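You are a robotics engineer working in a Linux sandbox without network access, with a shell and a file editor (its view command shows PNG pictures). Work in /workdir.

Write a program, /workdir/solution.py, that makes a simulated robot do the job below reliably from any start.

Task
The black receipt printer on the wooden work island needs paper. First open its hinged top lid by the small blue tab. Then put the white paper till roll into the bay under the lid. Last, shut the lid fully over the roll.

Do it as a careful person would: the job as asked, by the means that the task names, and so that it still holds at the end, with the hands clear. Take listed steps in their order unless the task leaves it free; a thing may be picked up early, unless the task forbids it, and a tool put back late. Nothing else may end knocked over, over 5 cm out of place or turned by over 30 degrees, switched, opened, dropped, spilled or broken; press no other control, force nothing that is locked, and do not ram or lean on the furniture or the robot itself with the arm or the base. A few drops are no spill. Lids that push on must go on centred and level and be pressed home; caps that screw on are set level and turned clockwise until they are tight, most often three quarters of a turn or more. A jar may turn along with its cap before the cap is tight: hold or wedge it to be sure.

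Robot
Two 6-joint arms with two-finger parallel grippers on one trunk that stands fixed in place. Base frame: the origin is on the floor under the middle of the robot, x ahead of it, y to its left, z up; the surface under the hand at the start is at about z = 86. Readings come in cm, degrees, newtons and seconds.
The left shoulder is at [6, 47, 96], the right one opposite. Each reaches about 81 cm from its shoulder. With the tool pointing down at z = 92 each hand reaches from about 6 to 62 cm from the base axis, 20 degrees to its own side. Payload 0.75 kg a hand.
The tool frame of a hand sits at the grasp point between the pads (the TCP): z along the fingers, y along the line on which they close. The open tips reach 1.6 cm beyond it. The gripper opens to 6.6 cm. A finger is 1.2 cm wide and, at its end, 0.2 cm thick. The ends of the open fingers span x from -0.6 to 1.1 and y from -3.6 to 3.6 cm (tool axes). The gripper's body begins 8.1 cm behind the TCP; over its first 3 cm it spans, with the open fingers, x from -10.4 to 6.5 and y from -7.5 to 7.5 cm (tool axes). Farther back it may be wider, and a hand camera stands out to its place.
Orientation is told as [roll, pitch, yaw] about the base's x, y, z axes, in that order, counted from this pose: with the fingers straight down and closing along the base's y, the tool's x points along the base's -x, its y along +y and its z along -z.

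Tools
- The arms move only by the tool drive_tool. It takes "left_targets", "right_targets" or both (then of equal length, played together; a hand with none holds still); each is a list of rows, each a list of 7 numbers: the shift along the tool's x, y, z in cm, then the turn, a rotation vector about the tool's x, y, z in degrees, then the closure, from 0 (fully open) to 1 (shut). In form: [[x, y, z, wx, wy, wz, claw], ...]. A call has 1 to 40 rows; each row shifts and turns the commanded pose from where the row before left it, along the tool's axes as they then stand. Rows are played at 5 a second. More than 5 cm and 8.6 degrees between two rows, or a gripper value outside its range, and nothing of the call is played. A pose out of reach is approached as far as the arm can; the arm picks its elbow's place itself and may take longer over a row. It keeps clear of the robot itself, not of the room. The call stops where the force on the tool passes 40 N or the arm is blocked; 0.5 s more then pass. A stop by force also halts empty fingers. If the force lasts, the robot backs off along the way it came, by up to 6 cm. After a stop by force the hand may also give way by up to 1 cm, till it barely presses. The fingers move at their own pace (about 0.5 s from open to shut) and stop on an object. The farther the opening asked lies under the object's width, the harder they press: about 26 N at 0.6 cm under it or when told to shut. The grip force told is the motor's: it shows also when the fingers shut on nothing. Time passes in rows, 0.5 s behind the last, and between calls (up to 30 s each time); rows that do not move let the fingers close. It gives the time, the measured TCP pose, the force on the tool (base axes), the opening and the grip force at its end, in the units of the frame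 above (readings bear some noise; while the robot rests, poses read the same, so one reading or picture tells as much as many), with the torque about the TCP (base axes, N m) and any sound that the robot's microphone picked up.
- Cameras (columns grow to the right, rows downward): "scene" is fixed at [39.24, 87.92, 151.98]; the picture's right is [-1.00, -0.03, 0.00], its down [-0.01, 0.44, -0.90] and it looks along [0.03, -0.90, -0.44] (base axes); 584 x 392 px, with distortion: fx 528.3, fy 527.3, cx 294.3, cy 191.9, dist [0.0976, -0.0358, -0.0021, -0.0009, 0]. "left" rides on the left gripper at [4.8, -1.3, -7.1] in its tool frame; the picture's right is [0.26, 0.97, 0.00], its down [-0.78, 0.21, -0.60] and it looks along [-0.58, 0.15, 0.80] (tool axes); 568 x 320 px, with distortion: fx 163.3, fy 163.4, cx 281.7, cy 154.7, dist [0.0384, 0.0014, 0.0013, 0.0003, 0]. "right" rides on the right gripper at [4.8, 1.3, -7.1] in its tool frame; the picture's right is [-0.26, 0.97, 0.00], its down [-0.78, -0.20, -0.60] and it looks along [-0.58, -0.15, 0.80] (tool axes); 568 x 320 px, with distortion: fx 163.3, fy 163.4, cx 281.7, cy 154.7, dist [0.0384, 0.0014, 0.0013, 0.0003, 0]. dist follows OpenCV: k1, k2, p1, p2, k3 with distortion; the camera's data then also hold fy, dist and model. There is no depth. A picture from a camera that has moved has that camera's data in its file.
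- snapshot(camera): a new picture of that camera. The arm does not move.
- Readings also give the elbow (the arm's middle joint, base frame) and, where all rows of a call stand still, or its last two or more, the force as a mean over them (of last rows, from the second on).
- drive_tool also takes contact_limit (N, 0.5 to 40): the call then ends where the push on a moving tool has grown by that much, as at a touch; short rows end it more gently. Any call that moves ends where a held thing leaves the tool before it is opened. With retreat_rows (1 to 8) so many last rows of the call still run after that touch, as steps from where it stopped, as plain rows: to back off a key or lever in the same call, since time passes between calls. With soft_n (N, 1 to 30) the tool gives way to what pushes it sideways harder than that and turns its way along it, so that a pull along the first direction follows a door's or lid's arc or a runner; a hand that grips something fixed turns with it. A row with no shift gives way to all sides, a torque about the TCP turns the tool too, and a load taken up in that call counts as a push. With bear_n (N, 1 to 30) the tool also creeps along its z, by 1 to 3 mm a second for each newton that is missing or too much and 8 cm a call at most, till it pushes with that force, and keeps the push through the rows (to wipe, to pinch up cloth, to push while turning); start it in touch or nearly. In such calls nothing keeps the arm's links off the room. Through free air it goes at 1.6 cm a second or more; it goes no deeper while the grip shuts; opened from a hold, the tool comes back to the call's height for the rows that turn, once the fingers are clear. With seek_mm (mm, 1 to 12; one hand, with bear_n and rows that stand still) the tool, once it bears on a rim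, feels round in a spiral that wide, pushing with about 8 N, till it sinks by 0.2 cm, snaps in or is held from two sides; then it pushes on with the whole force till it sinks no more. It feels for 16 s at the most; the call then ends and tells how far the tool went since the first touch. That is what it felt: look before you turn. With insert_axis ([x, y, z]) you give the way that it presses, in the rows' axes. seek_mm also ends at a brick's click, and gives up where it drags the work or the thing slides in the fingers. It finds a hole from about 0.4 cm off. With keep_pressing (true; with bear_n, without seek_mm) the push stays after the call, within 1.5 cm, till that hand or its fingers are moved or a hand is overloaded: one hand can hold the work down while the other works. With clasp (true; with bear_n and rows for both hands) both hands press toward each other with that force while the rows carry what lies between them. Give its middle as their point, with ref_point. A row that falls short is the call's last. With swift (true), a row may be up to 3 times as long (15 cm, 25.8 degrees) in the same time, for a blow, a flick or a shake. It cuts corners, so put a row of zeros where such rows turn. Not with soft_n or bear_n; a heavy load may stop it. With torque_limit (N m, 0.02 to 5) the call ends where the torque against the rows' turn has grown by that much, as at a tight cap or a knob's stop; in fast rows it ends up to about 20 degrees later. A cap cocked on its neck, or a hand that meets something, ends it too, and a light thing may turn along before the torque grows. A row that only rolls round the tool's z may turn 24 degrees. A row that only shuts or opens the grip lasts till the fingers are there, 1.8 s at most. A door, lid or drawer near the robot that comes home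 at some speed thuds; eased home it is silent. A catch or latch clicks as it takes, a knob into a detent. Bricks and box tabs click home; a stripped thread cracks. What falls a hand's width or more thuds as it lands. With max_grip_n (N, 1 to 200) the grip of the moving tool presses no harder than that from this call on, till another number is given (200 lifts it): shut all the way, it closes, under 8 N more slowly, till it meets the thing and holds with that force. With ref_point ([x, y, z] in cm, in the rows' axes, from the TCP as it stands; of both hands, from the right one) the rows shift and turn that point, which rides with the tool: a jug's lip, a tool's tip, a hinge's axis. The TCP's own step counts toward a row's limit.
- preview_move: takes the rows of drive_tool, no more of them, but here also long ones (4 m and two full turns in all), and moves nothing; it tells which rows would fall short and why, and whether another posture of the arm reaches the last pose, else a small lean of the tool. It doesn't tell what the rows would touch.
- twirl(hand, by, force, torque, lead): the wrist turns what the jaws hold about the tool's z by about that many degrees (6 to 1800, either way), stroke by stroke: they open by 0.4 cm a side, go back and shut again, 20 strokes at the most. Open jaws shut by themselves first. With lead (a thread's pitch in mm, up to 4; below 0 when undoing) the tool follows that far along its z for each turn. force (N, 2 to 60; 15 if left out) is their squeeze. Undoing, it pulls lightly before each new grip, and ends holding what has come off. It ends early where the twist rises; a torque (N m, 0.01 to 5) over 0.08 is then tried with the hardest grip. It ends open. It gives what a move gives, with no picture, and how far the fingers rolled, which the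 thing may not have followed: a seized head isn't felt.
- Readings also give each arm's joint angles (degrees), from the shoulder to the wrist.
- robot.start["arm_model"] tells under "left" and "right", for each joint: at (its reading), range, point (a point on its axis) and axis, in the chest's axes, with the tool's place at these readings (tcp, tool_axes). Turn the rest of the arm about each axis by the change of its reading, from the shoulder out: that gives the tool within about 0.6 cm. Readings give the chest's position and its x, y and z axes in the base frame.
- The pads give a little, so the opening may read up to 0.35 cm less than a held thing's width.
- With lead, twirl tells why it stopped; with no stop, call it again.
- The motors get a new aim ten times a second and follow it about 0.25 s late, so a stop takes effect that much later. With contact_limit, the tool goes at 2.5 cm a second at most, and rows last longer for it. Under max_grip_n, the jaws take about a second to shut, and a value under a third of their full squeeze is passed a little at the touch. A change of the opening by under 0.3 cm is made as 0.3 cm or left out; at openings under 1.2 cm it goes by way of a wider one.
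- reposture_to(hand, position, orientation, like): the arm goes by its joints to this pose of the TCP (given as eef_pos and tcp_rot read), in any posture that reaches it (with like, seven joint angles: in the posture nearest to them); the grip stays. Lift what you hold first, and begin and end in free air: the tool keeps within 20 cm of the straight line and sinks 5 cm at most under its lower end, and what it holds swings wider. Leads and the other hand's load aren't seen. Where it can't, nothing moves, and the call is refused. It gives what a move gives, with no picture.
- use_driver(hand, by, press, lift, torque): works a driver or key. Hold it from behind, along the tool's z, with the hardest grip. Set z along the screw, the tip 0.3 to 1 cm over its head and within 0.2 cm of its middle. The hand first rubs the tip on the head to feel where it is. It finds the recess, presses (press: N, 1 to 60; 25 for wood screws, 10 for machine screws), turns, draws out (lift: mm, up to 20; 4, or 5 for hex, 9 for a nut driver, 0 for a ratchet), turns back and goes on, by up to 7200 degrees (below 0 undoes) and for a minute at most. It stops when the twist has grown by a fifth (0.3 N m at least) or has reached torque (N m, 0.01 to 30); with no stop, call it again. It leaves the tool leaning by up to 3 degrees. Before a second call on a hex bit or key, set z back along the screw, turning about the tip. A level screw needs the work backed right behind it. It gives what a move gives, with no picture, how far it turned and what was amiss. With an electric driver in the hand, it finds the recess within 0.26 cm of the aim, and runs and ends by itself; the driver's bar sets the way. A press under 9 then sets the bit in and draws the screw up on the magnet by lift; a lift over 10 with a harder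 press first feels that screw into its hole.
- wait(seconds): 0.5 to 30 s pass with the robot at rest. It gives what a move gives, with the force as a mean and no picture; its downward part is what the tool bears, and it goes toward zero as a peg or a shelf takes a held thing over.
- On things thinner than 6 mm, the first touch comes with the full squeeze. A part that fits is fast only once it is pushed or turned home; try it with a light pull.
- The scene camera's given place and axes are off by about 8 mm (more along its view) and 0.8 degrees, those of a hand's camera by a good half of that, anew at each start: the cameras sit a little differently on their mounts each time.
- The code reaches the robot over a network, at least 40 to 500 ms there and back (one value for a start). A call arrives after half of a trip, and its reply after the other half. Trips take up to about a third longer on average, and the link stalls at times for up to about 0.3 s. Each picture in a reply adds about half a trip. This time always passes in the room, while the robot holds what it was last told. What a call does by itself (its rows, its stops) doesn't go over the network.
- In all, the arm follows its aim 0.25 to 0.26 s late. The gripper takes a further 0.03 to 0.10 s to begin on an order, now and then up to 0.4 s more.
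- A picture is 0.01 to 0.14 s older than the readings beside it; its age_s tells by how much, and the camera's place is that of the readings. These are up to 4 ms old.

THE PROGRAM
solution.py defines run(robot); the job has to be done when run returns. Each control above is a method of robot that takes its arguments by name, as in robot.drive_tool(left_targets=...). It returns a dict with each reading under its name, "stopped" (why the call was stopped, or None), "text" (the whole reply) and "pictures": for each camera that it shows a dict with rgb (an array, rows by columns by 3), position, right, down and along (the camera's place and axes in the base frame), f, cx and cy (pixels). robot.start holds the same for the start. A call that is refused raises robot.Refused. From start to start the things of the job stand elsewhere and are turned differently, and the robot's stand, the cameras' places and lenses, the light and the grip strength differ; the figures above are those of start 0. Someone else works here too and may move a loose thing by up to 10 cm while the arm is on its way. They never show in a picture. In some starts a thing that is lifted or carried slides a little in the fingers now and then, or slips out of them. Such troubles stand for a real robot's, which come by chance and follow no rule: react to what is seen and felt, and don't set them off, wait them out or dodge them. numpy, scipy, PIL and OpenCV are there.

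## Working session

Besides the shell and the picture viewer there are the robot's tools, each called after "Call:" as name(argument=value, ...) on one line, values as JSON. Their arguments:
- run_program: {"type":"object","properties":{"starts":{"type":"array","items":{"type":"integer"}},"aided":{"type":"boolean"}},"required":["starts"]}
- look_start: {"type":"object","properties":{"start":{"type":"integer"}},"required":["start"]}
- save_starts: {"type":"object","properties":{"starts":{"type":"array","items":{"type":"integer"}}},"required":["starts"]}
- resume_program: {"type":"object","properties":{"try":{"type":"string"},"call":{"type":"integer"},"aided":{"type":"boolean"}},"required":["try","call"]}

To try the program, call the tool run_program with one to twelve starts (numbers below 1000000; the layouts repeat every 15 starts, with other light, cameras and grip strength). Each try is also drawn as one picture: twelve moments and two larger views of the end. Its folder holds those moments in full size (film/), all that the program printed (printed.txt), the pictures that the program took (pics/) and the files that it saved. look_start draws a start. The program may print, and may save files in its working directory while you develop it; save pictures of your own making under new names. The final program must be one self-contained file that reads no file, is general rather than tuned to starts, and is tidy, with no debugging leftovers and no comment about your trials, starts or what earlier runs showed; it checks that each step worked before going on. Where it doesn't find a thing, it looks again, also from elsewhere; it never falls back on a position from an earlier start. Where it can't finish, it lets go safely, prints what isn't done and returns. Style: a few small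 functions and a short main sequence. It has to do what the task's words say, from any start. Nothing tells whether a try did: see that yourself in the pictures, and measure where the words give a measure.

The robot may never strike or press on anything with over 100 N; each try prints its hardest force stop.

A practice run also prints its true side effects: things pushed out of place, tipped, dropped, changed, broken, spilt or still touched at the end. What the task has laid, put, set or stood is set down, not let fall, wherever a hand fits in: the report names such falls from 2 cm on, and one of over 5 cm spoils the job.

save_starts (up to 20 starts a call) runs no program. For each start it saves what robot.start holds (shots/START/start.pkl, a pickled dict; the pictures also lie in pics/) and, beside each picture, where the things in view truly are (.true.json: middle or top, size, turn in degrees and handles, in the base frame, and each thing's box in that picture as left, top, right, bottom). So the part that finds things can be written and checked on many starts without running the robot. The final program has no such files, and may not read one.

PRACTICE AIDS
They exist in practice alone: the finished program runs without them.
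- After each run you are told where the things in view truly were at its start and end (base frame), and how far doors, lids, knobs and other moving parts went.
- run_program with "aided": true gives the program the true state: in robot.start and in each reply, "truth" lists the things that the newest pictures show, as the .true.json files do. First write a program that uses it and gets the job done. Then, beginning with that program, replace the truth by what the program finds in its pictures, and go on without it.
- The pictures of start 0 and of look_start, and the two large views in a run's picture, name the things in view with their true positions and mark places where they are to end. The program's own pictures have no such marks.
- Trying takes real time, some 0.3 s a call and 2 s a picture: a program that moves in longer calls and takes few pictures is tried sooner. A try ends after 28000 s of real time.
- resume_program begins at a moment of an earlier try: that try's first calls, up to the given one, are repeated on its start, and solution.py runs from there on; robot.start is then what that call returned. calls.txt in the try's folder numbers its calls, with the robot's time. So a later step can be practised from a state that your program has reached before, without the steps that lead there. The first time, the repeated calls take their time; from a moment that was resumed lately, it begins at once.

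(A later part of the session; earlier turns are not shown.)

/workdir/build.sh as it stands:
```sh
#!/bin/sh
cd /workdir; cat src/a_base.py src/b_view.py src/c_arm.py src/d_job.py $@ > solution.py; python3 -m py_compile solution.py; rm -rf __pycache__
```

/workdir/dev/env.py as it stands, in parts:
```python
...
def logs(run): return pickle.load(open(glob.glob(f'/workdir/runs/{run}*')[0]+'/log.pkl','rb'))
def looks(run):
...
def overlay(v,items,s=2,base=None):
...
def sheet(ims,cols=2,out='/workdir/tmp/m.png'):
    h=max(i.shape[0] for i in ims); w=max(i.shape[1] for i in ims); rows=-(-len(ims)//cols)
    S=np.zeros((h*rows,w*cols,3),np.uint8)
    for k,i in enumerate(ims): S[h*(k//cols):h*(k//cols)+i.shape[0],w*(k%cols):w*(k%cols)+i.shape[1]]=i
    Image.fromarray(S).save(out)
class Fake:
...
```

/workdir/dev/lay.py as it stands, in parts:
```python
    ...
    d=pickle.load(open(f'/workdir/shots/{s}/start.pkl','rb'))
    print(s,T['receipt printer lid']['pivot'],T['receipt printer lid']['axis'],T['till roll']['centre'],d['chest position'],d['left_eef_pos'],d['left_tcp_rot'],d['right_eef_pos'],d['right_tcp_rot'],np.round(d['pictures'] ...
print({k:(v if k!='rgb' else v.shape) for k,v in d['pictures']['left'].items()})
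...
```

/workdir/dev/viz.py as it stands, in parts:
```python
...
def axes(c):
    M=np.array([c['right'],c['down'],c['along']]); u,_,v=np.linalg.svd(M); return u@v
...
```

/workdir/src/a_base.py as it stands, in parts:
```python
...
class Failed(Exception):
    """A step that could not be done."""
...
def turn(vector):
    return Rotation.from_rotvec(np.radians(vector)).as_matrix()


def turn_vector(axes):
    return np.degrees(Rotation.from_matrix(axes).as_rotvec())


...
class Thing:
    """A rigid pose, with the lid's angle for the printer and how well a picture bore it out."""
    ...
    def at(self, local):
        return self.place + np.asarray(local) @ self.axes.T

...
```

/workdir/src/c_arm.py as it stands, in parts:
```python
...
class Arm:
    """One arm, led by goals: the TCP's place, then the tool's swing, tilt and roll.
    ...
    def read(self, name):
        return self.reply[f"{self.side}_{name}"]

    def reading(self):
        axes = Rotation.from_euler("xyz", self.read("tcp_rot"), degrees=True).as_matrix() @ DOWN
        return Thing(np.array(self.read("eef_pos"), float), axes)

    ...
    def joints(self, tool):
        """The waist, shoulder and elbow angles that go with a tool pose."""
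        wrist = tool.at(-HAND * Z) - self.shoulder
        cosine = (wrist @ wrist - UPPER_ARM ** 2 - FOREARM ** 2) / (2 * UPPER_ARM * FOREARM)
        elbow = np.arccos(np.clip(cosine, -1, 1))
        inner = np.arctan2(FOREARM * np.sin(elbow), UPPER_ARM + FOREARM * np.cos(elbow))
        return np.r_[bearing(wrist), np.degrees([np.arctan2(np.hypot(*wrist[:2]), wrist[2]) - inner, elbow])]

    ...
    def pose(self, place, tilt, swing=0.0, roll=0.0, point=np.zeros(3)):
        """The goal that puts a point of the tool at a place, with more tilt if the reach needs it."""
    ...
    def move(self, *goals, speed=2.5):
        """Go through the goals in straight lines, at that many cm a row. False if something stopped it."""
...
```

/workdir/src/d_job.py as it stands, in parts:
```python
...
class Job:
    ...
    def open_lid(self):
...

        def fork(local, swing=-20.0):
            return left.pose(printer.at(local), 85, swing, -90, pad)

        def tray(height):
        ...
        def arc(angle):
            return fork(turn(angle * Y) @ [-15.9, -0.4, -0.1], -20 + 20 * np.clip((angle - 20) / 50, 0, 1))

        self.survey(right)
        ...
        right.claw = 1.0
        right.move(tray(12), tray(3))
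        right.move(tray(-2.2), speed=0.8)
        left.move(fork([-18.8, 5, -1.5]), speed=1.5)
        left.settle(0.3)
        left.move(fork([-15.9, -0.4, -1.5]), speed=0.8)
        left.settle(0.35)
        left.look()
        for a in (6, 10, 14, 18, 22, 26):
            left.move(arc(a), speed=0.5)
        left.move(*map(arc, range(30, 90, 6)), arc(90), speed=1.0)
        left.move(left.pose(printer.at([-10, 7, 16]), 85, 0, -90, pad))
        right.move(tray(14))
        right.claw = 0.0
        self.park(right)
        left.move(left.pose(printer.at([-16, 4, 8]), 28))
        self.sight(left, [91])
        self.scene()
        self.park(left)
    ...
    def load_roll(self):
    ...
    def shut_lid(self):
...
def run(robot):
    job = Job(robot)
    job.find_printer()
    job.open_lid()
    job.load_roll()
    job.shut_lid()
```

Call:
run_program(starts=[1], aided=true)

```text
start 1: the program crashed; ended at 208 s after 118 calls; force stops 4, the hardest at 40 N; side effects: receipt printer was pushed out of place; picture: runs/012_start1/film.png
truly, at the start (base frame, cm): receipt printer lid middle [57.6, 5.9, 95.5], turned to -0.0 degrees (shut 0.0, open 95.0); till roll middle [46.8, -20.0, 88.8], turned -84.0 degrees
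truly, at the end (base frame, cm): receipt printer lid middle [67.8, 8.7, 99.5], turned to 31.0 degrees (shut 0.0, open 95.0); till roll middle [66.2, -5.8, 92.6], turned -27.0 degrees; receipt print button middle [60.8, 2.5, 92.0], slid to -0.0 (shut 0.0, open 0.3); receipt printer middle [60.1, 10.3, 90.5], turned -118.0 degrees; balm applicator middle [68.0, -46.0, 90.4], turned 90.0 degrees; clutch bag middle [72.0, -15.0, 88.0], turned 90.0 degrees; leather patch middle [76.9, 15.7, 86.3], turned 118.0 degrees
truly, parts that move: receipt printer lid turns from 0 (shut) to 95 (open) degrees: -0 at the start, -0 to 31 on the way, 31 at the end; receipt print button slides from 0 (shut) to 3 (open) mm: -0 at the start, -0 to 3 on the way, -0 at the end; maker stamp slides from 0 (shut) to 16 (open) mm: -0 at the start, -0 to -0 on the way, -0 at the end
, the hardest at 40 N'] 
l t191.1 n3 goal[50.8  6.1 95.6 -0.  35.   0. ] err[ 0.06  0.62 -2.5 ] F[ 4. -4.  5.] o0.0 q[76. -3. 41.] ['stops so far: 5, the hardest at 40 N'] 
l t192.5 n3 goal[50.8  6.1 94.9 -0.  35.   0. ] err[-0.    0.67 -2.56] F[ 3. -1.  6.] o0.0 q[77. -3. 39.] ['stops so far: 5, the hardest at 40 N'] 
l t193.9 n3 goal[50.8  6.1 94.2 -0.  35.   0. ] err[-0.04  0.65 -2.53] F[ 4. -3.  5.] o0.0 q[77. -4. 38.] ['stops so far: 5, the hardest at 40 N'] 
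l t195.2 n3 goal[50.8  6.1 93.5 -0.  35.   0. ] err[-0.03  0.64 -2.48] F[ 4. -2.  6.] o0.0 q[78. -4. 37.] ['stops so far: 5, the hardest at 40 N'] 
l t196.8 n4 goal[50.8  6.1 92.8 -0.  35.   0. ] err[ 0.12  0.8  -2.5 ] F[ 3. -3.  6.] o0.0 q[78. -3. 36.] ['stops so far: 5, the hardest at 40 N'] 
l t198.2 n3 goal[50.8  6.1 92.1 -0.  35.   0. ] err[ 0.09  0.91 -2.48] F[ 2. -3.  6.] o0.0 q[79. -3. 35.] ['stops so far: 5, the hardest at 40 N'] 
l t200.6 n8 goal[ 50.8   6.1 102.5  -0.   35.    0. ] err[0.36 0.31 0.21] F[-0.  1. -8.] o0.0 q[66. -3. 51.] ['stops so far: 5, the hardest at 40 N'] 
l t202.6 n6 goal[ 43.1   8.2 105.    0.   20.    0. ] err[0.37 0.17 0.35] F[-0.  1. -8.] o6.55 q[65. -3. 73.] ['stops so far: 5, the hardest at 40 N'] 
  look left #26 lens[-0.4   0.3   0.32] 0.86 lid:31.0[67.8, 8.7, 99.5] roll:[66.2, -5.8, 92.6]0
l t204.7 n4 goal[ 37.2  12.2 107.    0.   25.    0. ] err[ 0.02  0.39 -0.24] F[ 12. -12.   5.] o6.55 q[89. -3. 64.] ['stops so far: 5, the hardest at 40 N'] 
  look left #27 lens[-0.4   0.3   0.32] 0.86 lid:31.0[67.8, 8.7, 99.5] roll:[66.2, -5.8, 92.6]0
l t207.0 n5 goal[ 38.2  18.2 109.    0.   20.    0. ] err[0.25 0.05 0.35] F[-1.  1. -9.] o6.55 q[88. -3. 72.] ['stops so far: 5, the hardest at 40 N'] 
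  look left #28 lens[-0.4   0.3   0.32] 0.86 lid:31.0[67.8, 8.7, 99.5] roll:[66.2, -5.8, 92.6]0
Traceback (most recent call last):
  File "solution.py", line 739, in run
    _run(_Tap(robot))
    ~~~~^^^^^^^^^^^^^
  File "solution.py", line 688, in run
    job.shut_lid()
    ~~~~~~~~~~~~^^
  File "solution.py", line 679, in shut_lid
    self.survey(left)
    ~~~~~~~~~~~^^^^^^
  File "solution.py", line 538, in survey
    raise Failed(f"the {arm.side} hand's camera does not find the printer")
<run_path>.Failed: the left hand's camera does not find the printer
```

```bash
cd /workdir; sed "s/\['stops so far.*//" runs/012_start1/printed.txt | cut -c1-230 | head -90
```

```text
    fit prin 0.92 at[65.11  4.05 95.04] d[-0.33 -0.21 -0.36] r[-0.5 -0.3 -0.3] lid 0.0
r t5.5 n24 goal[ 43.1   0.2 105.    0.   21.    0. ] err[-0.03 -0.24  0.04] F[-16. -22. -12.] o6.61 q[33. -1. 86.]  
  look right #0 lens[ 0.44  0.04 -0.88] 0.80 lid:-0.0[57.6, 5.9, 95.5] roll:[46.8, -20.0, 88.8]0
    fit prin 0.50 at[65.23  5.65 97.63] d[0.12 1.6  2.59] r[-0.9 -6.  -0.3] lid -0.4
    fit prin 0.75 at[65.85  6.6  96.17] d[0.72 1.38 0.52] r[-3.4 -2.5 -0.5] lid 0.1
    cal right skew[2.2 1.7 2.1] shift[-0.33 -2.11  0.14] change[-0.33 -2.11  0.14]
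r t9.7 n14 goal[ 36.9 -27.8 109.    0.   15.    0. ] err[-0.05  0.13  0.05] F[11.  9.  4.] o6.61 q[94. -3. 76.]  
l t14.2 n19 goal[ 43.1   8.2 105.    0.   20.    0. ] err[-0.1   0.19 -0.28] F[-12.  16.  -6.] o6.61 q[64. -0. 75.]  
  look left #1 lens[-0.34  0.3   0.28] 0.79 lid:-0.0[57.6, 5.9, 95.5] roll:[46.8, -20.0, 88.8]0
    fit prin 0.76 at[65.47  5.8  94.85] d[ 0.36  1.75 -0.2 ] r[ 2.8 -1.2 -2.3] lid 0.7
    fit prin 0.78 at[65.48  5.8  94.88] d[ 0.2  -1.37  0.32] r[-3.7 -1.3 -7.4] lid 0.6
    cal left skew[-2.  -1.3 -2.5] shift[-0.26 -2.11  0.48] change[-0.26 -2.11  0.48]
l t21.3 n28 goal[ 44.8  12.5  99.5 -20.   85.  -90. ] err[ 0.04  0.   -0.43] F[-9.  5.  4.] o6.61 q[124. -46. -49.]  
  look left #2 lens[-0.34  0.3   0.28] 0.79 lid:-0.0[57.6, 5.9, 95.5] roll:[46.8, -20.0, 88.8]0
    fit prin 0.83 at[65.27  2.76 94.78] d[ 0.16 -1.29 -0.26] r[-0.3 -0.9 -0.2] lid 0.0
    fit prin 0.83 at[65.28  2.73 94.8 ] d[ 0.55 -0.72  0.36] r[-0.7 -2.1  1.5] lid -0.3
    cal left skew[-1.8 -0.7 -3.3] shift[-0.39 -0.92  1.11] change[-0.12  1.19  0.63]
r t26.8 n21 goal[39.9  0.3 92.3  0.  32.  90. ] err[ 0.02 -0.19 -0.25] F[1. 2. 6.] o0.0 q[78. -4. 38.]  
r t29.0 n7 goal[39.9  0.3 87.1  0.  32.  90. ] err[-0.04  0.51  2.59] F[-5. -2. 25.] o0.0 q[81. -3. 30.]  
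l t30.8 n5 goal[ 46.   10.5  97.  -20.   85.  -90. ] err[ 0.01  0.07 -0.39] F[-10.   6.   5.] o6.61 q[118. -43. -52.]  
l t32.0 n2 goal[ 46.   10.5  97.  -20.   85.  -90. ] err[-0.02 -0.14  0.26] F[-1.  1. -8.] o6.61 q[118. -43. -51.]  
l t34.6 n9 goal[ 48.9   5.1  97.  -20.   85.  -90. ] err[0.03 0.12 0.08] F[-12.   9.   3.] o6.61 q[104. -45. -46.]  
  look left #3 lens[-0.34  0.3   0.28] 0.79 lid:-0.0[57.7, 6.0, 95.5] roll:[46.8, -20.0, 88.8]0
l t37.4 n8 goal[ 49.   5. 100. -20.  85. -90.] err[-0.   -0.03 -1.58] F[  4.  -1. -18.] o6.61 q[103. -48. -42.]  
l t38.8 n3 goal[ 49.1   5.  101.1 -20.   85.  -90. ] err[-0.11 -0.04 -2.65] F[  6.  -2. -21.] o6.61 q[103. -50. -41.]  
l t40.4 n4 goal[ 49.4   5.  102.2 -20.   85.  -90. ] err[-0.23 -0.04 -3.76] F[  4.  -2. -27.] o6.61 q[102. -52. -40.]  
l t41.8 n3 goal[ 49.7   5.  103.3 -20.   85.  -90. ] err[-0.23 -0.09 -4.84] F[  2.  -1. -31.] o6.61 q[102. -53. -38.]  
l t43.4 n4 goal[ 50.    5.  104.3 -19.2  85.  -90. ] err[-0.27 -0.18 -5.92] F[  6.  -2. -36.] o6.61 q[101. -54. -36.]  
l t45.0 n3 goal[ 50.4   5.  105.4 -17.6  85.  -90. ] err[-0.34 -0.26 -6.93] F[-0. -0.  2.] o6.61 q[100. -53. -34.] 
   STOPPED cmd [ 50.56   5.92 106.79] read [50.46  5.68 97.31]
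l t48.1 n34 goal[ 64.3   4.9 114.3   0.   85.  -90. ] err[-13.79  -0.38 -15.83] F[ 5. -4.  2.] o6.61 q[100. -48. -34.] 
   STOPPED cmd [ 64.77   5.95 113.68] read [50.86  5.47 97.37]
l t51.3 n15 goal[ 54.4  12.4 114.4   0.   85.  -90. ] err[ -2.49  -5.3  -15.66] F[ 1. -2.  2.] o6.61 q[105.  -3. -28.] 
   STOPPED cmd [ 54.46  13.65 115.56] read [52.28  7.99 97.64]
r t53.6 n8 goal[ 39.9   0.3 103.3   0.   32.   90. ] err[-0.13 -0.07  4.35] F[ 1.  1. -8.] o0.0 q[62. -4. 56.] 
r t57.4 n15 goal[ 36.9 -27.8 109.    0.   15.    0. ] err[-0.54 -0.57  2.23] F[10.  9.  5.] o6.61 q[95. -1. 75.] 
l t62.2 n20 goal[ 49.1   8.1 103.    0.   28.    0. ] err[-0.14 -0.01  0.52] F[-15.  14.  -6.] o6.61 q[66. -2. 60.] 
  look left #4 lens[-0.4   0.3   0.32] 0.86 lid:-0.0[61.2, 9.2, 95.4] roll:[46.8, -20.0, 88.8]0
  scene lid:-0.0[61.2, 9.2, 95.4] roll:[46.8, -20.0, 88.8]0
l t66.6 n14 goal[ 37.3  36.2 109.    0.   15.    0. ] err[-0.31 -0.12 -0.  ] F[11. -6.  5.] o6.61 q[105.  -2.  75.] 
  scene lid:-0.0[61.2, 9.2, 95.4] roll:[46.8, -20.0, 88.8]0
    fit roll 0.90 at[ 45.83 -22.06  88.42] d[-0.3  -0.15 -0.07] r[-0.  0. -0.] lid 0.0
r t69.1 n6 goal[ 42.8 -24.1 100.9   0.   20.    0. ] err[-0.3  -0.18  2.51] F[-2. -2.  3.] o6.61 q[98. -1. 56.] 
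  look right #7 lens[ 0.44  0.04 -0.88] 0.80 lid:-0.0[61.2, 9.2, 95.4] roll:[46.8, -20.0, 88.8]0
    fit roll 0.79 at[ 46.3  -21.88  89.07] d[0.47 0.17 0.65] r[ 0. -0. -0.] lid 0.0
    fit roll 0.79 at[ 46.3  -21.88  89.09] d[0.73 0.3  0.59] r[-0. -0. -0.] lid 0.0
r t71.0 n3 goal[ 43.3 -23.9  95.5   0.   20.    0. ] err[0.04 0.2  2.63] F[2. 1. 6.] o6.61 q[104.  -1.  46.] 
  look right #8 lens[ 0.44  0.04 -0.88] 0.80 lid:-0.0[61.2, 9.2, 95.4] roll:[46.8, -20.0, 88.8]0
    fit roll 0.76 at[ 46.26 -21.8   89.07] d[-0.04  0.08 -0.  ] r[ 0. -0. -0.] lid 0.0
    fit roll 0.77 at[ 46.27 -21.8   89.06] d[0.46 0.73 0.57] r[ 0. -0. -0.] lid 0.0
    fit roll 0.77 at[ 46.27 -21.8   89.05] d[-0.48 -0.17  0.56] r[ 0. -0. -0.] lid 0.0
r t73.4 n5 goal[ 43.3 -23.8  90.5   0.   20.    0. ] err[0.34 0.46 2.64] F[2. 0. 7.] o6.61 q[108.  -1.  37.] 
r t74.4 n1 goal[ 43.3 -23.8  90.5   0.   20.    0. ] err[-0.67 -0.16  0.97] F[6. 4. 3.] o6.61 q[112.  -1.  35.] 
r t75.5 n2 goal[ 43.3 -23.8  90.5   0.   20.    0. ] err[-0.09  0.07  1.55] F[-12.  -6.  -2.] o6.61 q[110.  -0.  35.] 
r t76.7 n2 goal[ 43.3 -23.8  90.5   0.   20.    0. ] err[-0.59 -0.41  0.82] F[0. 1. 3.] o6.61 q[112.   0.  35.] 
r t77.8 n2 goal[ 43.3 -23.8  90.5   0.   20.    0. ] err[-0.18 -0.2   0.62] F[-11.  -7.  -1.] o6.61 q[110.   0.  36.] 
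  look right #9 lens[ 0.37  0.1  -0.9 ] 0.81 lid:-0.0[61.2, 9.2, 95.4] roll:[46.8, -20.0, 88.8]0
    fit roll 0.74 at[ 46.39 -21.61  89.  ] d[ 0.12  0.19 -0.06] r[ 0. -0. -0.] lid 0.0
    fit roll 0.74 at[ 46.39 -21.6   89.  ] d[-0.52 -0.42  0.5 ] r[ 0. -0. -0.] lid 0.0
    fit roll 0.75 at[ 46.38 -21.61  88.99] d[ 0.41 -0.1   0.5 ] r[ 0. -0. -0.] lid 0.0
r t79.5 n2 goal[ 44.2 -23.1  90.5   0.   20.    0. ] err[-0.36 -0.42  0.68] F[-11.  -8.   1.] o6.61 q[108.  -0.  36.] 
r t80.5 n1 goal[ 44.2 -23.1  90.5   0.   20.    0. ] err[-0.17 -0.14  0.51] F[-10.  -8.   1.] o6.61 q[108.   0.  36.] 
r t81.5 n1 goal[ 44.2 -23.1  90.5   0.   20.    0. ] err[-0.1  -0.05  0.26] F[-11.  -7.   0.] o6.61 q[107.   0.  36.] 
r t82.4 n1 goal[ 44.2 -23.1  90.5   0.   20.    0. ] err[-0.13  0.06  0.05] F[-10.  -8.   0.] o6.61 q[107.  -0.  36.] 
r t84.8 n8 goal[ 46.7 -21.4  90.5   0.   20.    0. ] err[ 0.08 -0.03  0.04] F[-12.  -9.  -1.] o6.61 q[99.  0. 39.] 
  look right #10 lens[ 0.37  0.1  -0.9 ] 0.81 lid:-0.0[61.2, 9.2, 95.4] roll:[46.8, -20.0, 88.8]0
r t86.8 n3 goal[ 46.7 -21.4  90.5   0.   20.    0. ] err[ 0.08 -0.07  0.06] F[-7. -4.  3.] o6.07 q[99. -0. 40.] 
r t88.4 n4 goal[ 46.7 -21.4  91.7   0.   20.    0. ] err[ 0.07 -0.02  2.46] F[  1.   2. -11.] o6.07 q[99.  0. 41.] 
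  look right #11 lens[ 0.37  0.1  -0.9 ] 0.81 lid:-0.0[61.2, 9.2, 95.4] roll:[46.9, -20.0, 92.5]3
r t92.4 n14 goal[41.4 -7.  91.7  0.  20.   0. ] err[ 0.3  -0.49  0.3 ] F[-10. -12.  -2.] o6.07 q[82. -2. 48.] 
r t93.4 n1 goal[41.4 -7.  91.5  0.  20.   0. ] err[ 0.35 -0.38  0.45] F[-10. -14.  -2.] o6.07 q[82. -2. 48.] 
r t95.3 n6 goal[41.4 -7.  90.2  0.  20.   0. ] err[ 0.2  -0.41  0.36] F[ 3. -0.  8.] o6.07 q[83. -2. 46.] 
r t96.9 n3 goal[41.4 -7.  90.2  0.  20.   0. ] err[ 0.15 -0.36  0.33] F[-1. -2.  4.] o6.61 q[83. -2. 46.] 
r t100.1 n12 goal[41.4 -7.  99.2  0.  20.   0. ] err[-0.17 -0.8   3.37] F[ 1.  0. -8.] o6.61 q[74. -2. 60.] 
  look right #12 lens[ 0.37  0.1  -0.9 ] 0.81 lid:-0.0[61.2, 9.2, 95.4] roll:[41.9, -6.4, 88.8]0
    fit roll 0.86 at[41.22 -8.02 89.22] d[ 0.17 -0.69  0.22] r[ 0.  0. -0.] lid 0.0
r t103.5 n11 goal[ 36.9 -27.8 109.    0.   15.    0. ] err[-0.65 -1.08  1.93] F[10.  8.  5.] o6.61 q[97. -1. 74.] 
l t107.9 n17 goal[ 57.4   3.4 104.4 -12.7  39.5   0. ] err[-0.14  0.1   0.76] F[-24.  20. -10.] o6.61 q[35.  8. 63.] 
  look left #13 lens[-0.4   0.3   0.32] 0.86 lid:-0.0[61.2, 9.2, 95.4] roll:[41.9, -6.4, 88.8]0
l t110.6 n7 goal[ 43.3   3.2 101.6   0.   28.5   0. ] err[-0.13  0.04  0.49] F[ 14. -17.   4.] o6.61 q[71. -3. 56.] 
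  look left #14 lens[-0.4   0.3   0.32] 0.86 lid:-0.0[61.2, 9.2, 95.4] roll:[41.9, -6.4, 88.8]0
l t112.8 n5 goal[ 38.9  -4.5 102.9   0.   28.5   0. ] err[-0.2   0.04  0.35] F[-12.  20.  -8.] o6.61 q[56. -3. 64.] 
  look left #15 lens[-0.4   0.3   0.32] 0.86 lid:-0.0[61.2, 9.2, 95.4] roll:[41.9, -6.4, 88.8]0
    fit roll 0.68 at[41.3  -6.6  89.53] d[0.07 1.42 0.32] r[-0.  0.  0.] lid 0.0
    fit roll 0.69 at[41.32 -6.62 89.49] d[-2.52  1.03  1.  ] r[-0.  0.  0.] lid 0.0
    fit roll 0.69 at[41.32 -6.62 89.49] d[-0.99  0.64  1.  ] r[-0.  0.  0.] lid 0.0
    fit roll 0.69 at[41.31 -6.61 89.5 ] d[-0.2   0.18  1.01] r[-0.  0.  0.] lid 0.0
    fit roll 0.68 at[41.31 -6.61 89.51] d[ 0.09 -0.55  1.01] r[-0.  0.  0.] lid 0.0
l t114.9 n4 goal[39.  -3.2 97.2  0.  28.5  0. ] err[-0.3   0.11  0.35] F[ 13. -21.   2.] o6.61 q[69. -3. 52.] 
  look left #16 lens[-0.4   0.3   0.32] 0.86 lid:-0.0[61.2, 9.2, 95.4] roll:[41.9, -6.4, 88.8]0
```

View /workdir/runs/012_start1/film.png

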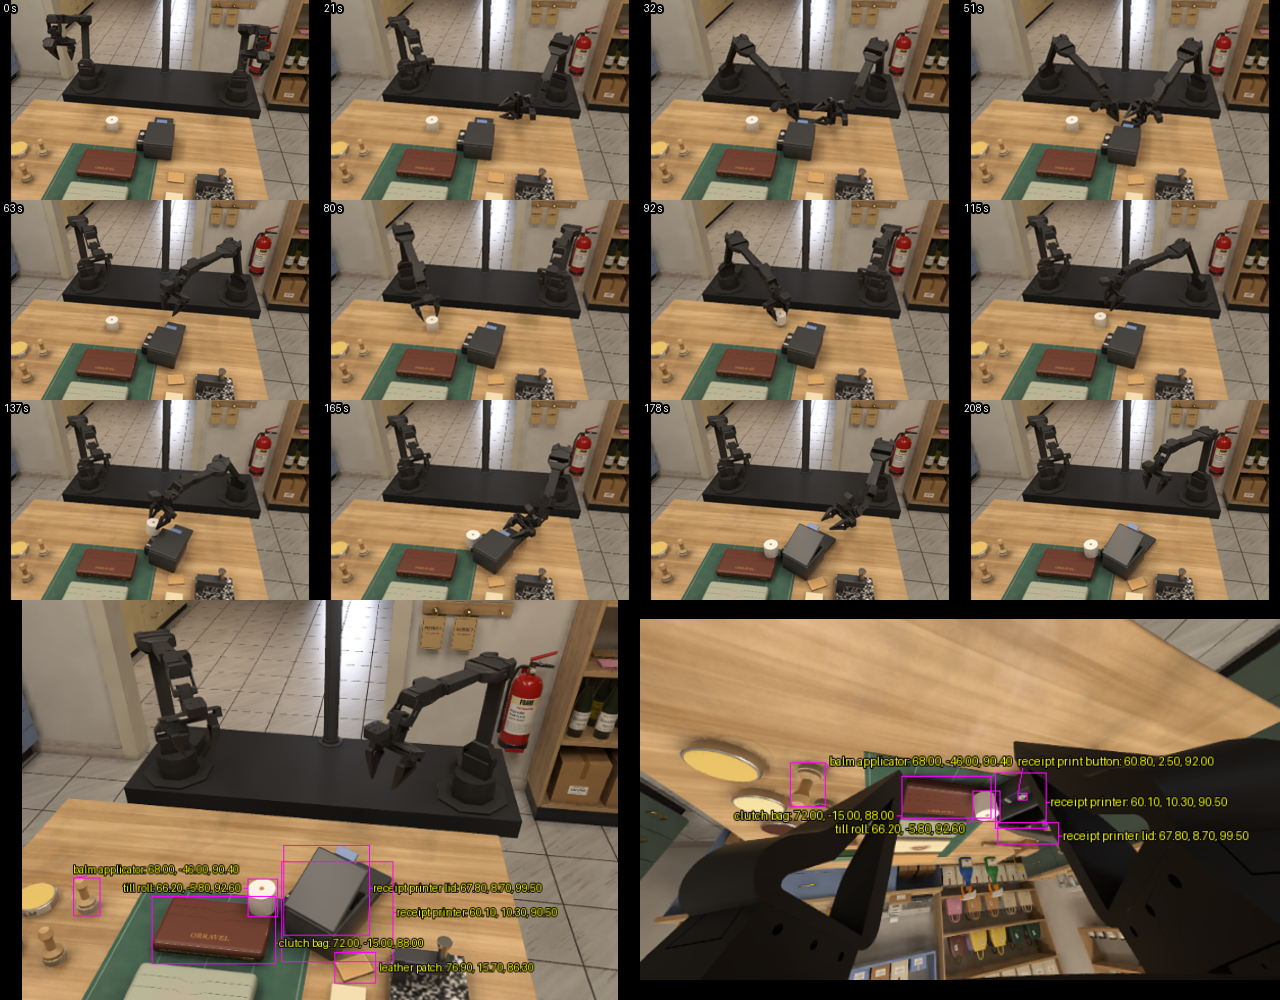

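```bash
cd /workdir/dev; cat > t3.py <<'E'
from env import *
n=0
A={s:Arm(Fake(),s) for s in('left','right')}
for l in logs('012_start1'):
    if l['kind']=='drive':
        r=l['r']
        if r['stopped']: print(r['t'],repr(r['stopped'])); n+=1; (n==1) and print(r['text'])
        if 34<r['t']<46:
            a=A['left']; a.reply=r; print(r['t'],a.joints(Thing(*l['cmd']))-a.joints(a.reading()),turn_vector(l['cmd'][1]@a.reading().axes.T),r['left_wrist_force'],r['left_wrist_torque'],r['right_eef_pos'],r['right_wrist_force'])
V=looks('012_start1')
ims=[]
for i in (1,2,3,7,8,9,10,15,16,17,18,19):
    v=V[i]; f=max(v.fits,key=lambda f:f[2].score) if v.fits else None
    ims.append(overlay(v,[(globals()[f[0]],f[2])] if f and f[2].score>.4 else [],1.15))
sheet(ims,3)
E
python3 t3.py
```

```text
34.6 [-0.12  0.32 -0.58] [-0.75 -0.11 -0.1 ] [-11.5, 9.1, 3.2] [-0.31, -0.09, -0.11] [40.17, 2.95, 89.54] [-5.9, -2.2, 23.3]
37.4 [-0.05 -3.14 -0.54] [-3.32 -3.27 -0.17] [3.8, -1.3, -17.7] [-0.4, -0.21, -0.16] [40.16, 2.96, 89.55] [-6.6, -4.4, 23.1]
38.8 [-0.05 -3.97 -0.84] [-4.16 -3.82 -0.05] [5.9, -1.9, -21.3] [-0.32, -0.14, -0.24] [40.16, 2.96, 89.55] [-5.2, -3.9, 22.2]
40.4 [ 0.19 -4.89 -1.21] [-4.6  -4.75  0.48] [3.6, -1.6, -26.7] [-0.27, -0.08, -0.22] [40.17, 2.96, 89.55] [-6.2, -3.3, 21.5]
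41.8 [ 0.26 -5.75 -1.34] [-5.17 -6.09  0.4 ] [2.2, -0.8, -31.3] [-0.55, 0.06, -0.04] [40.25, 3.0, 89.56] [-4.6, -2.1, 19.5]
43.4 [ 0.19 -6.56 -1.54] [-5.92 -7.04  0.22] [6.1, -2.1, -35.6] [-0.5, 0.05, -0.06] [40.29, 3.0, 89.56] [-5.7, -2.3, 19.2]
45.0 'stopped in row 3 (left hand): the arm was blocked (hand on something outside); the commanded pose is now the measured one'
t: 45.0
left_eef_pos: [50.46, 5.68, 97.31]
left_tcp_rot: [-76.6, -2.1, 27.7]
left_wrist_force: [-0.1, -0.3, 1.9]
left_wrist_torque: [0.08, 0.04, 0.18]
left_opening: 6.61
left_grasp_force: 0.1
left_joint angles: [34.4, 26.9, 0.0, 100.3, -53.0, -34.1, 128.6]
left_elbow: [21.62, 36.3, 120.1]
right_eef_pos: [40.36, 2.99, 89.58]
right_tcp_rot: [36.4, -3.3, -32.2]
right_wrist_force: [-3.1, -5.5, -2.4]
right_wrist_torque: [0.4, -0.15, 0.03]
right_opening: 0.0
right_grasp_force: 17.0
right_joint angles: [56.0, 33.1, 0.0, 80.9, -3.2, 29.5, 89.3]
right_elbow: [17.99, -29.31, 117.89]
left joints allow a turn about the tool's z of: [300.0, -40.0]
chest position: [-0.0, 0.01, 95.96]
chest axes: [[1.0, 0.0, 0.0], [0.0, 1.0, -0.0001], [0.0, 0.0001, 1.0]]
stops so far: 1
stopped in row 3 (left hand): the arm was blocked (hand on something outside); the commanded pose is now the measured one
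45.0 [ 0.11 -7.42 -1.71] [-6.52 -7.59  0.75] [-0.1, -0.3, 1.9] [0.08, 0.04, 0.18] [40.36, 2.99, 89.58] [-3.1, -5.5, -2.4]
48.1 'stopped in row 12 (left hand): the force on the tool passed its limit at 40 N (the readings are from after the stop); the commanded pose is now the measured one'
51.3 'stopped in row 12 (left hand): the force on the tool passed its limit at 40 N (the readings are from after the stop); the commanded pose is now the measured one'
153.5 'stopped in row 6 (left hand): the force on the tool passed its limit at 40 N (the readings are from after the stop); the commanded pose is now the measured one'
167.0 'stopped in row 2 (left hand): the force on the tool passed its limit at 40 N (the readings are from after the stop); the commanded pose is now the measured one'
```

View /workdir/tmp/m.png

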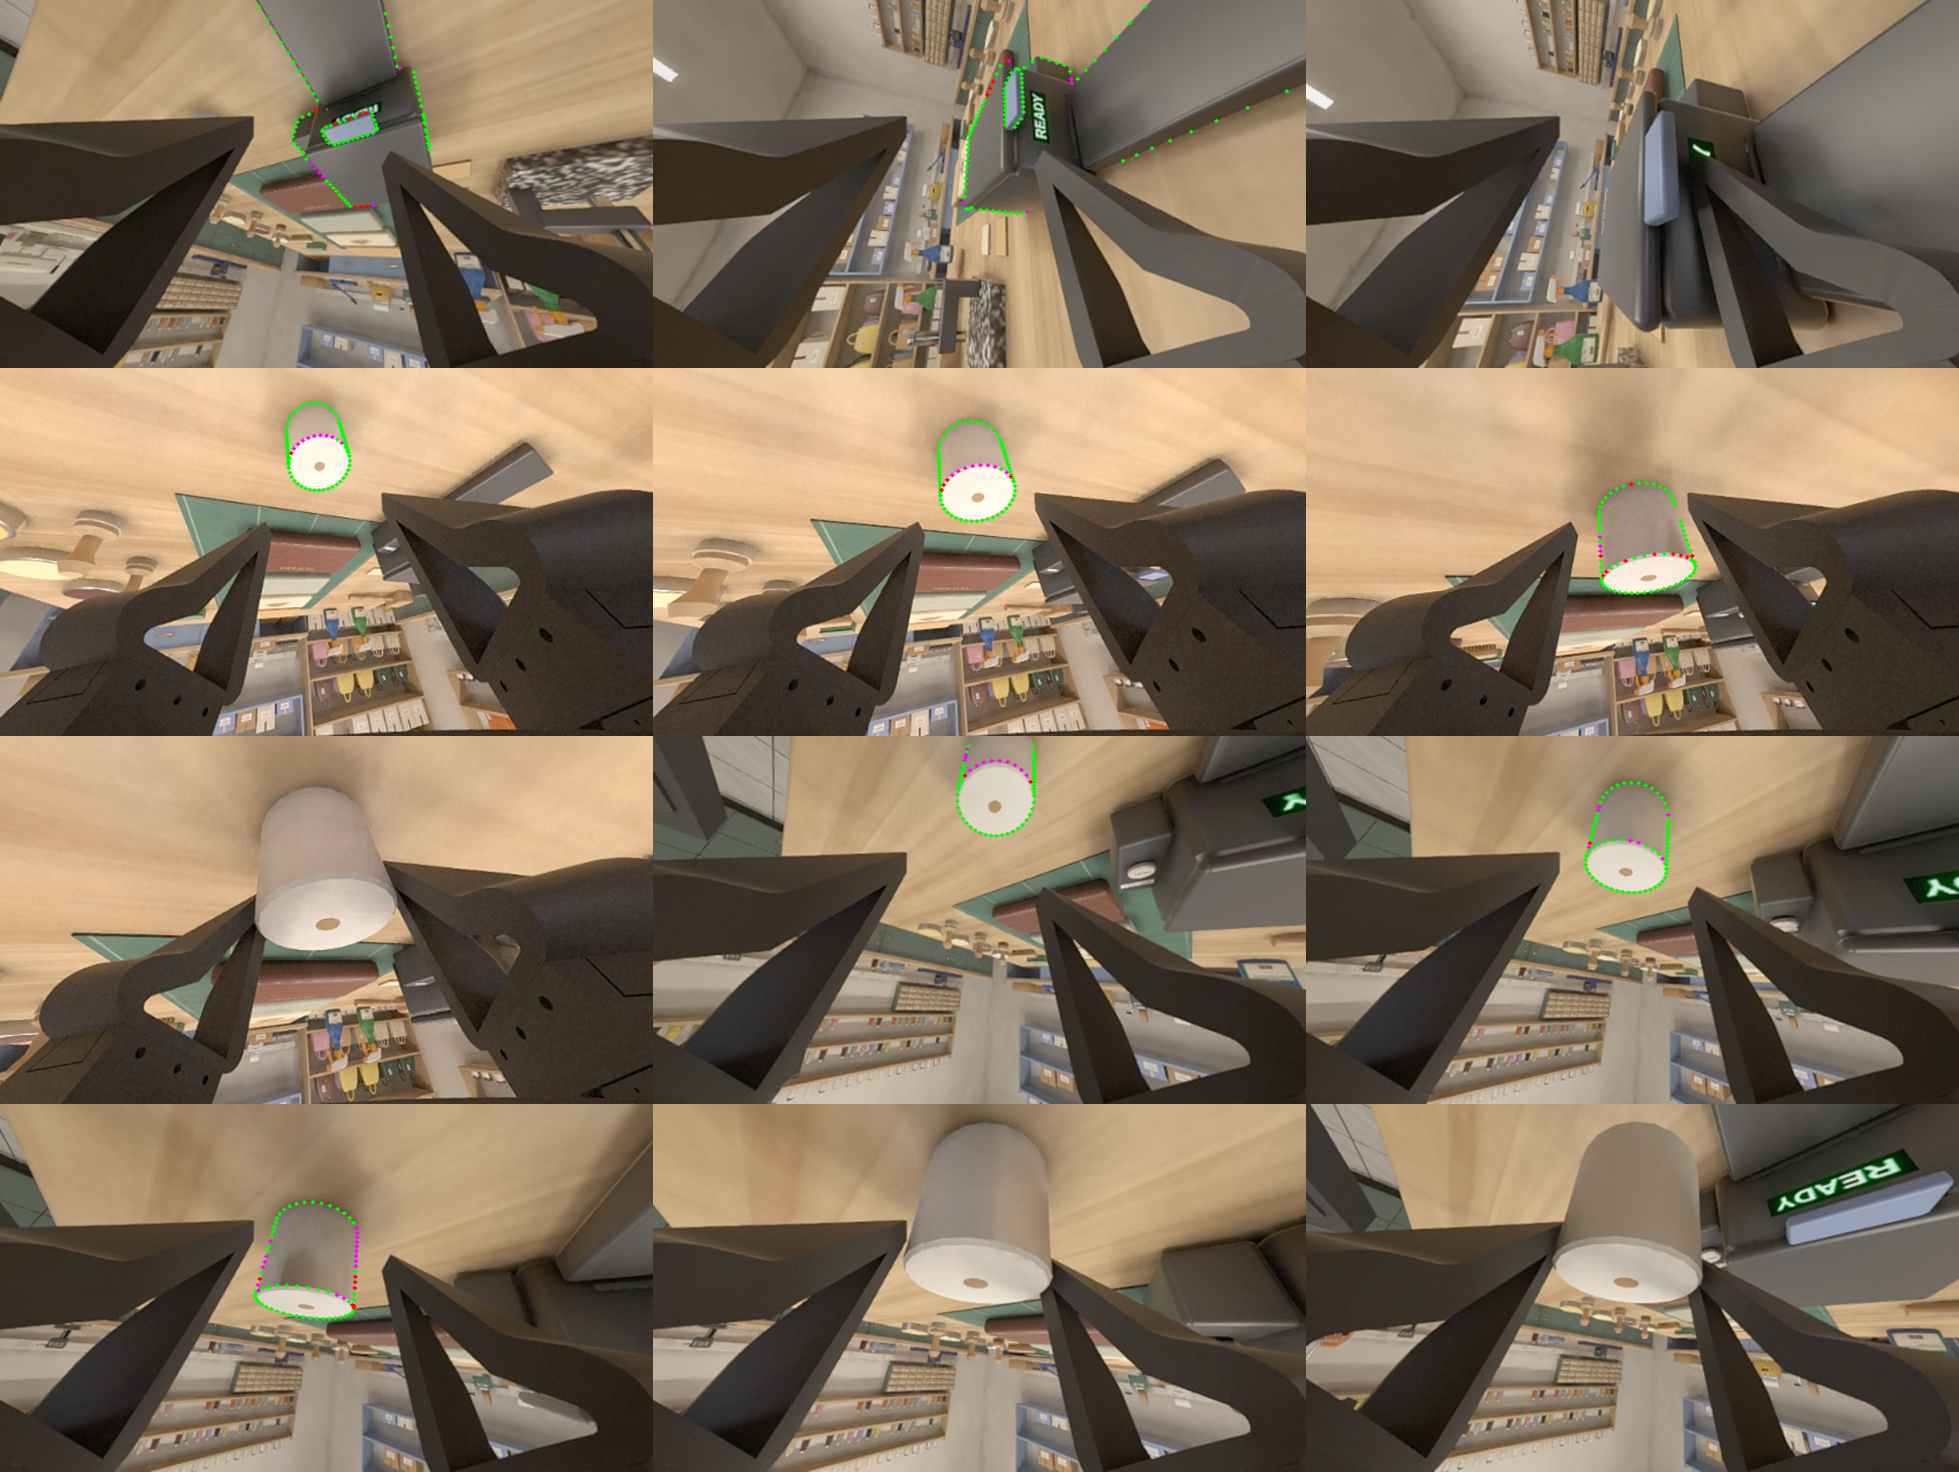

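```bash
cd /workdir; python3 - <<'E'
s=open('src/d_job.py').read()
s=s.replace('''        def fork(local, swing=-20.0):
            return left.pose(printer.at(local), 85, swing, -90, pad)
''','''        def fork(local, tilt=80.0, swing=-20.0):
            return left.pose(printer.at(local), tilt, swing, -90, pad)
''')
s=s.replace('''            return fork(turn(angle * Y) @ [-15.9, -0.4, -0.1], -20 + 20 * np.clip((angle - 20) / 50, 0, 1))
''','''            tilt, swing = np.interp(angle, (0, 22, 70), (80, 94, 85)), np.interp(angle, (22, 70), (-20, 0))
            return fork(turn(angle * Y) @ [-15.9, -0.4, -0.1], tilt, swing)
''')
s=s.replace('''        for a in (6, 10, 14, 18, 22, 26):
            left.move(arc(a), speed=0.5)
''','''        for a in (0, 4, 7, 10, 13, 16, 19, 22):
            if not left.move(arc(a), speed=0.5):
                raise Failed("stop")
''')
s=s.replace("    job.load_roll()\n    job.shut_lid()\n","")
open('src/d_job.py','w').write(s)
E
./build.sh dev/debug.py
```

```text
(no output)
```

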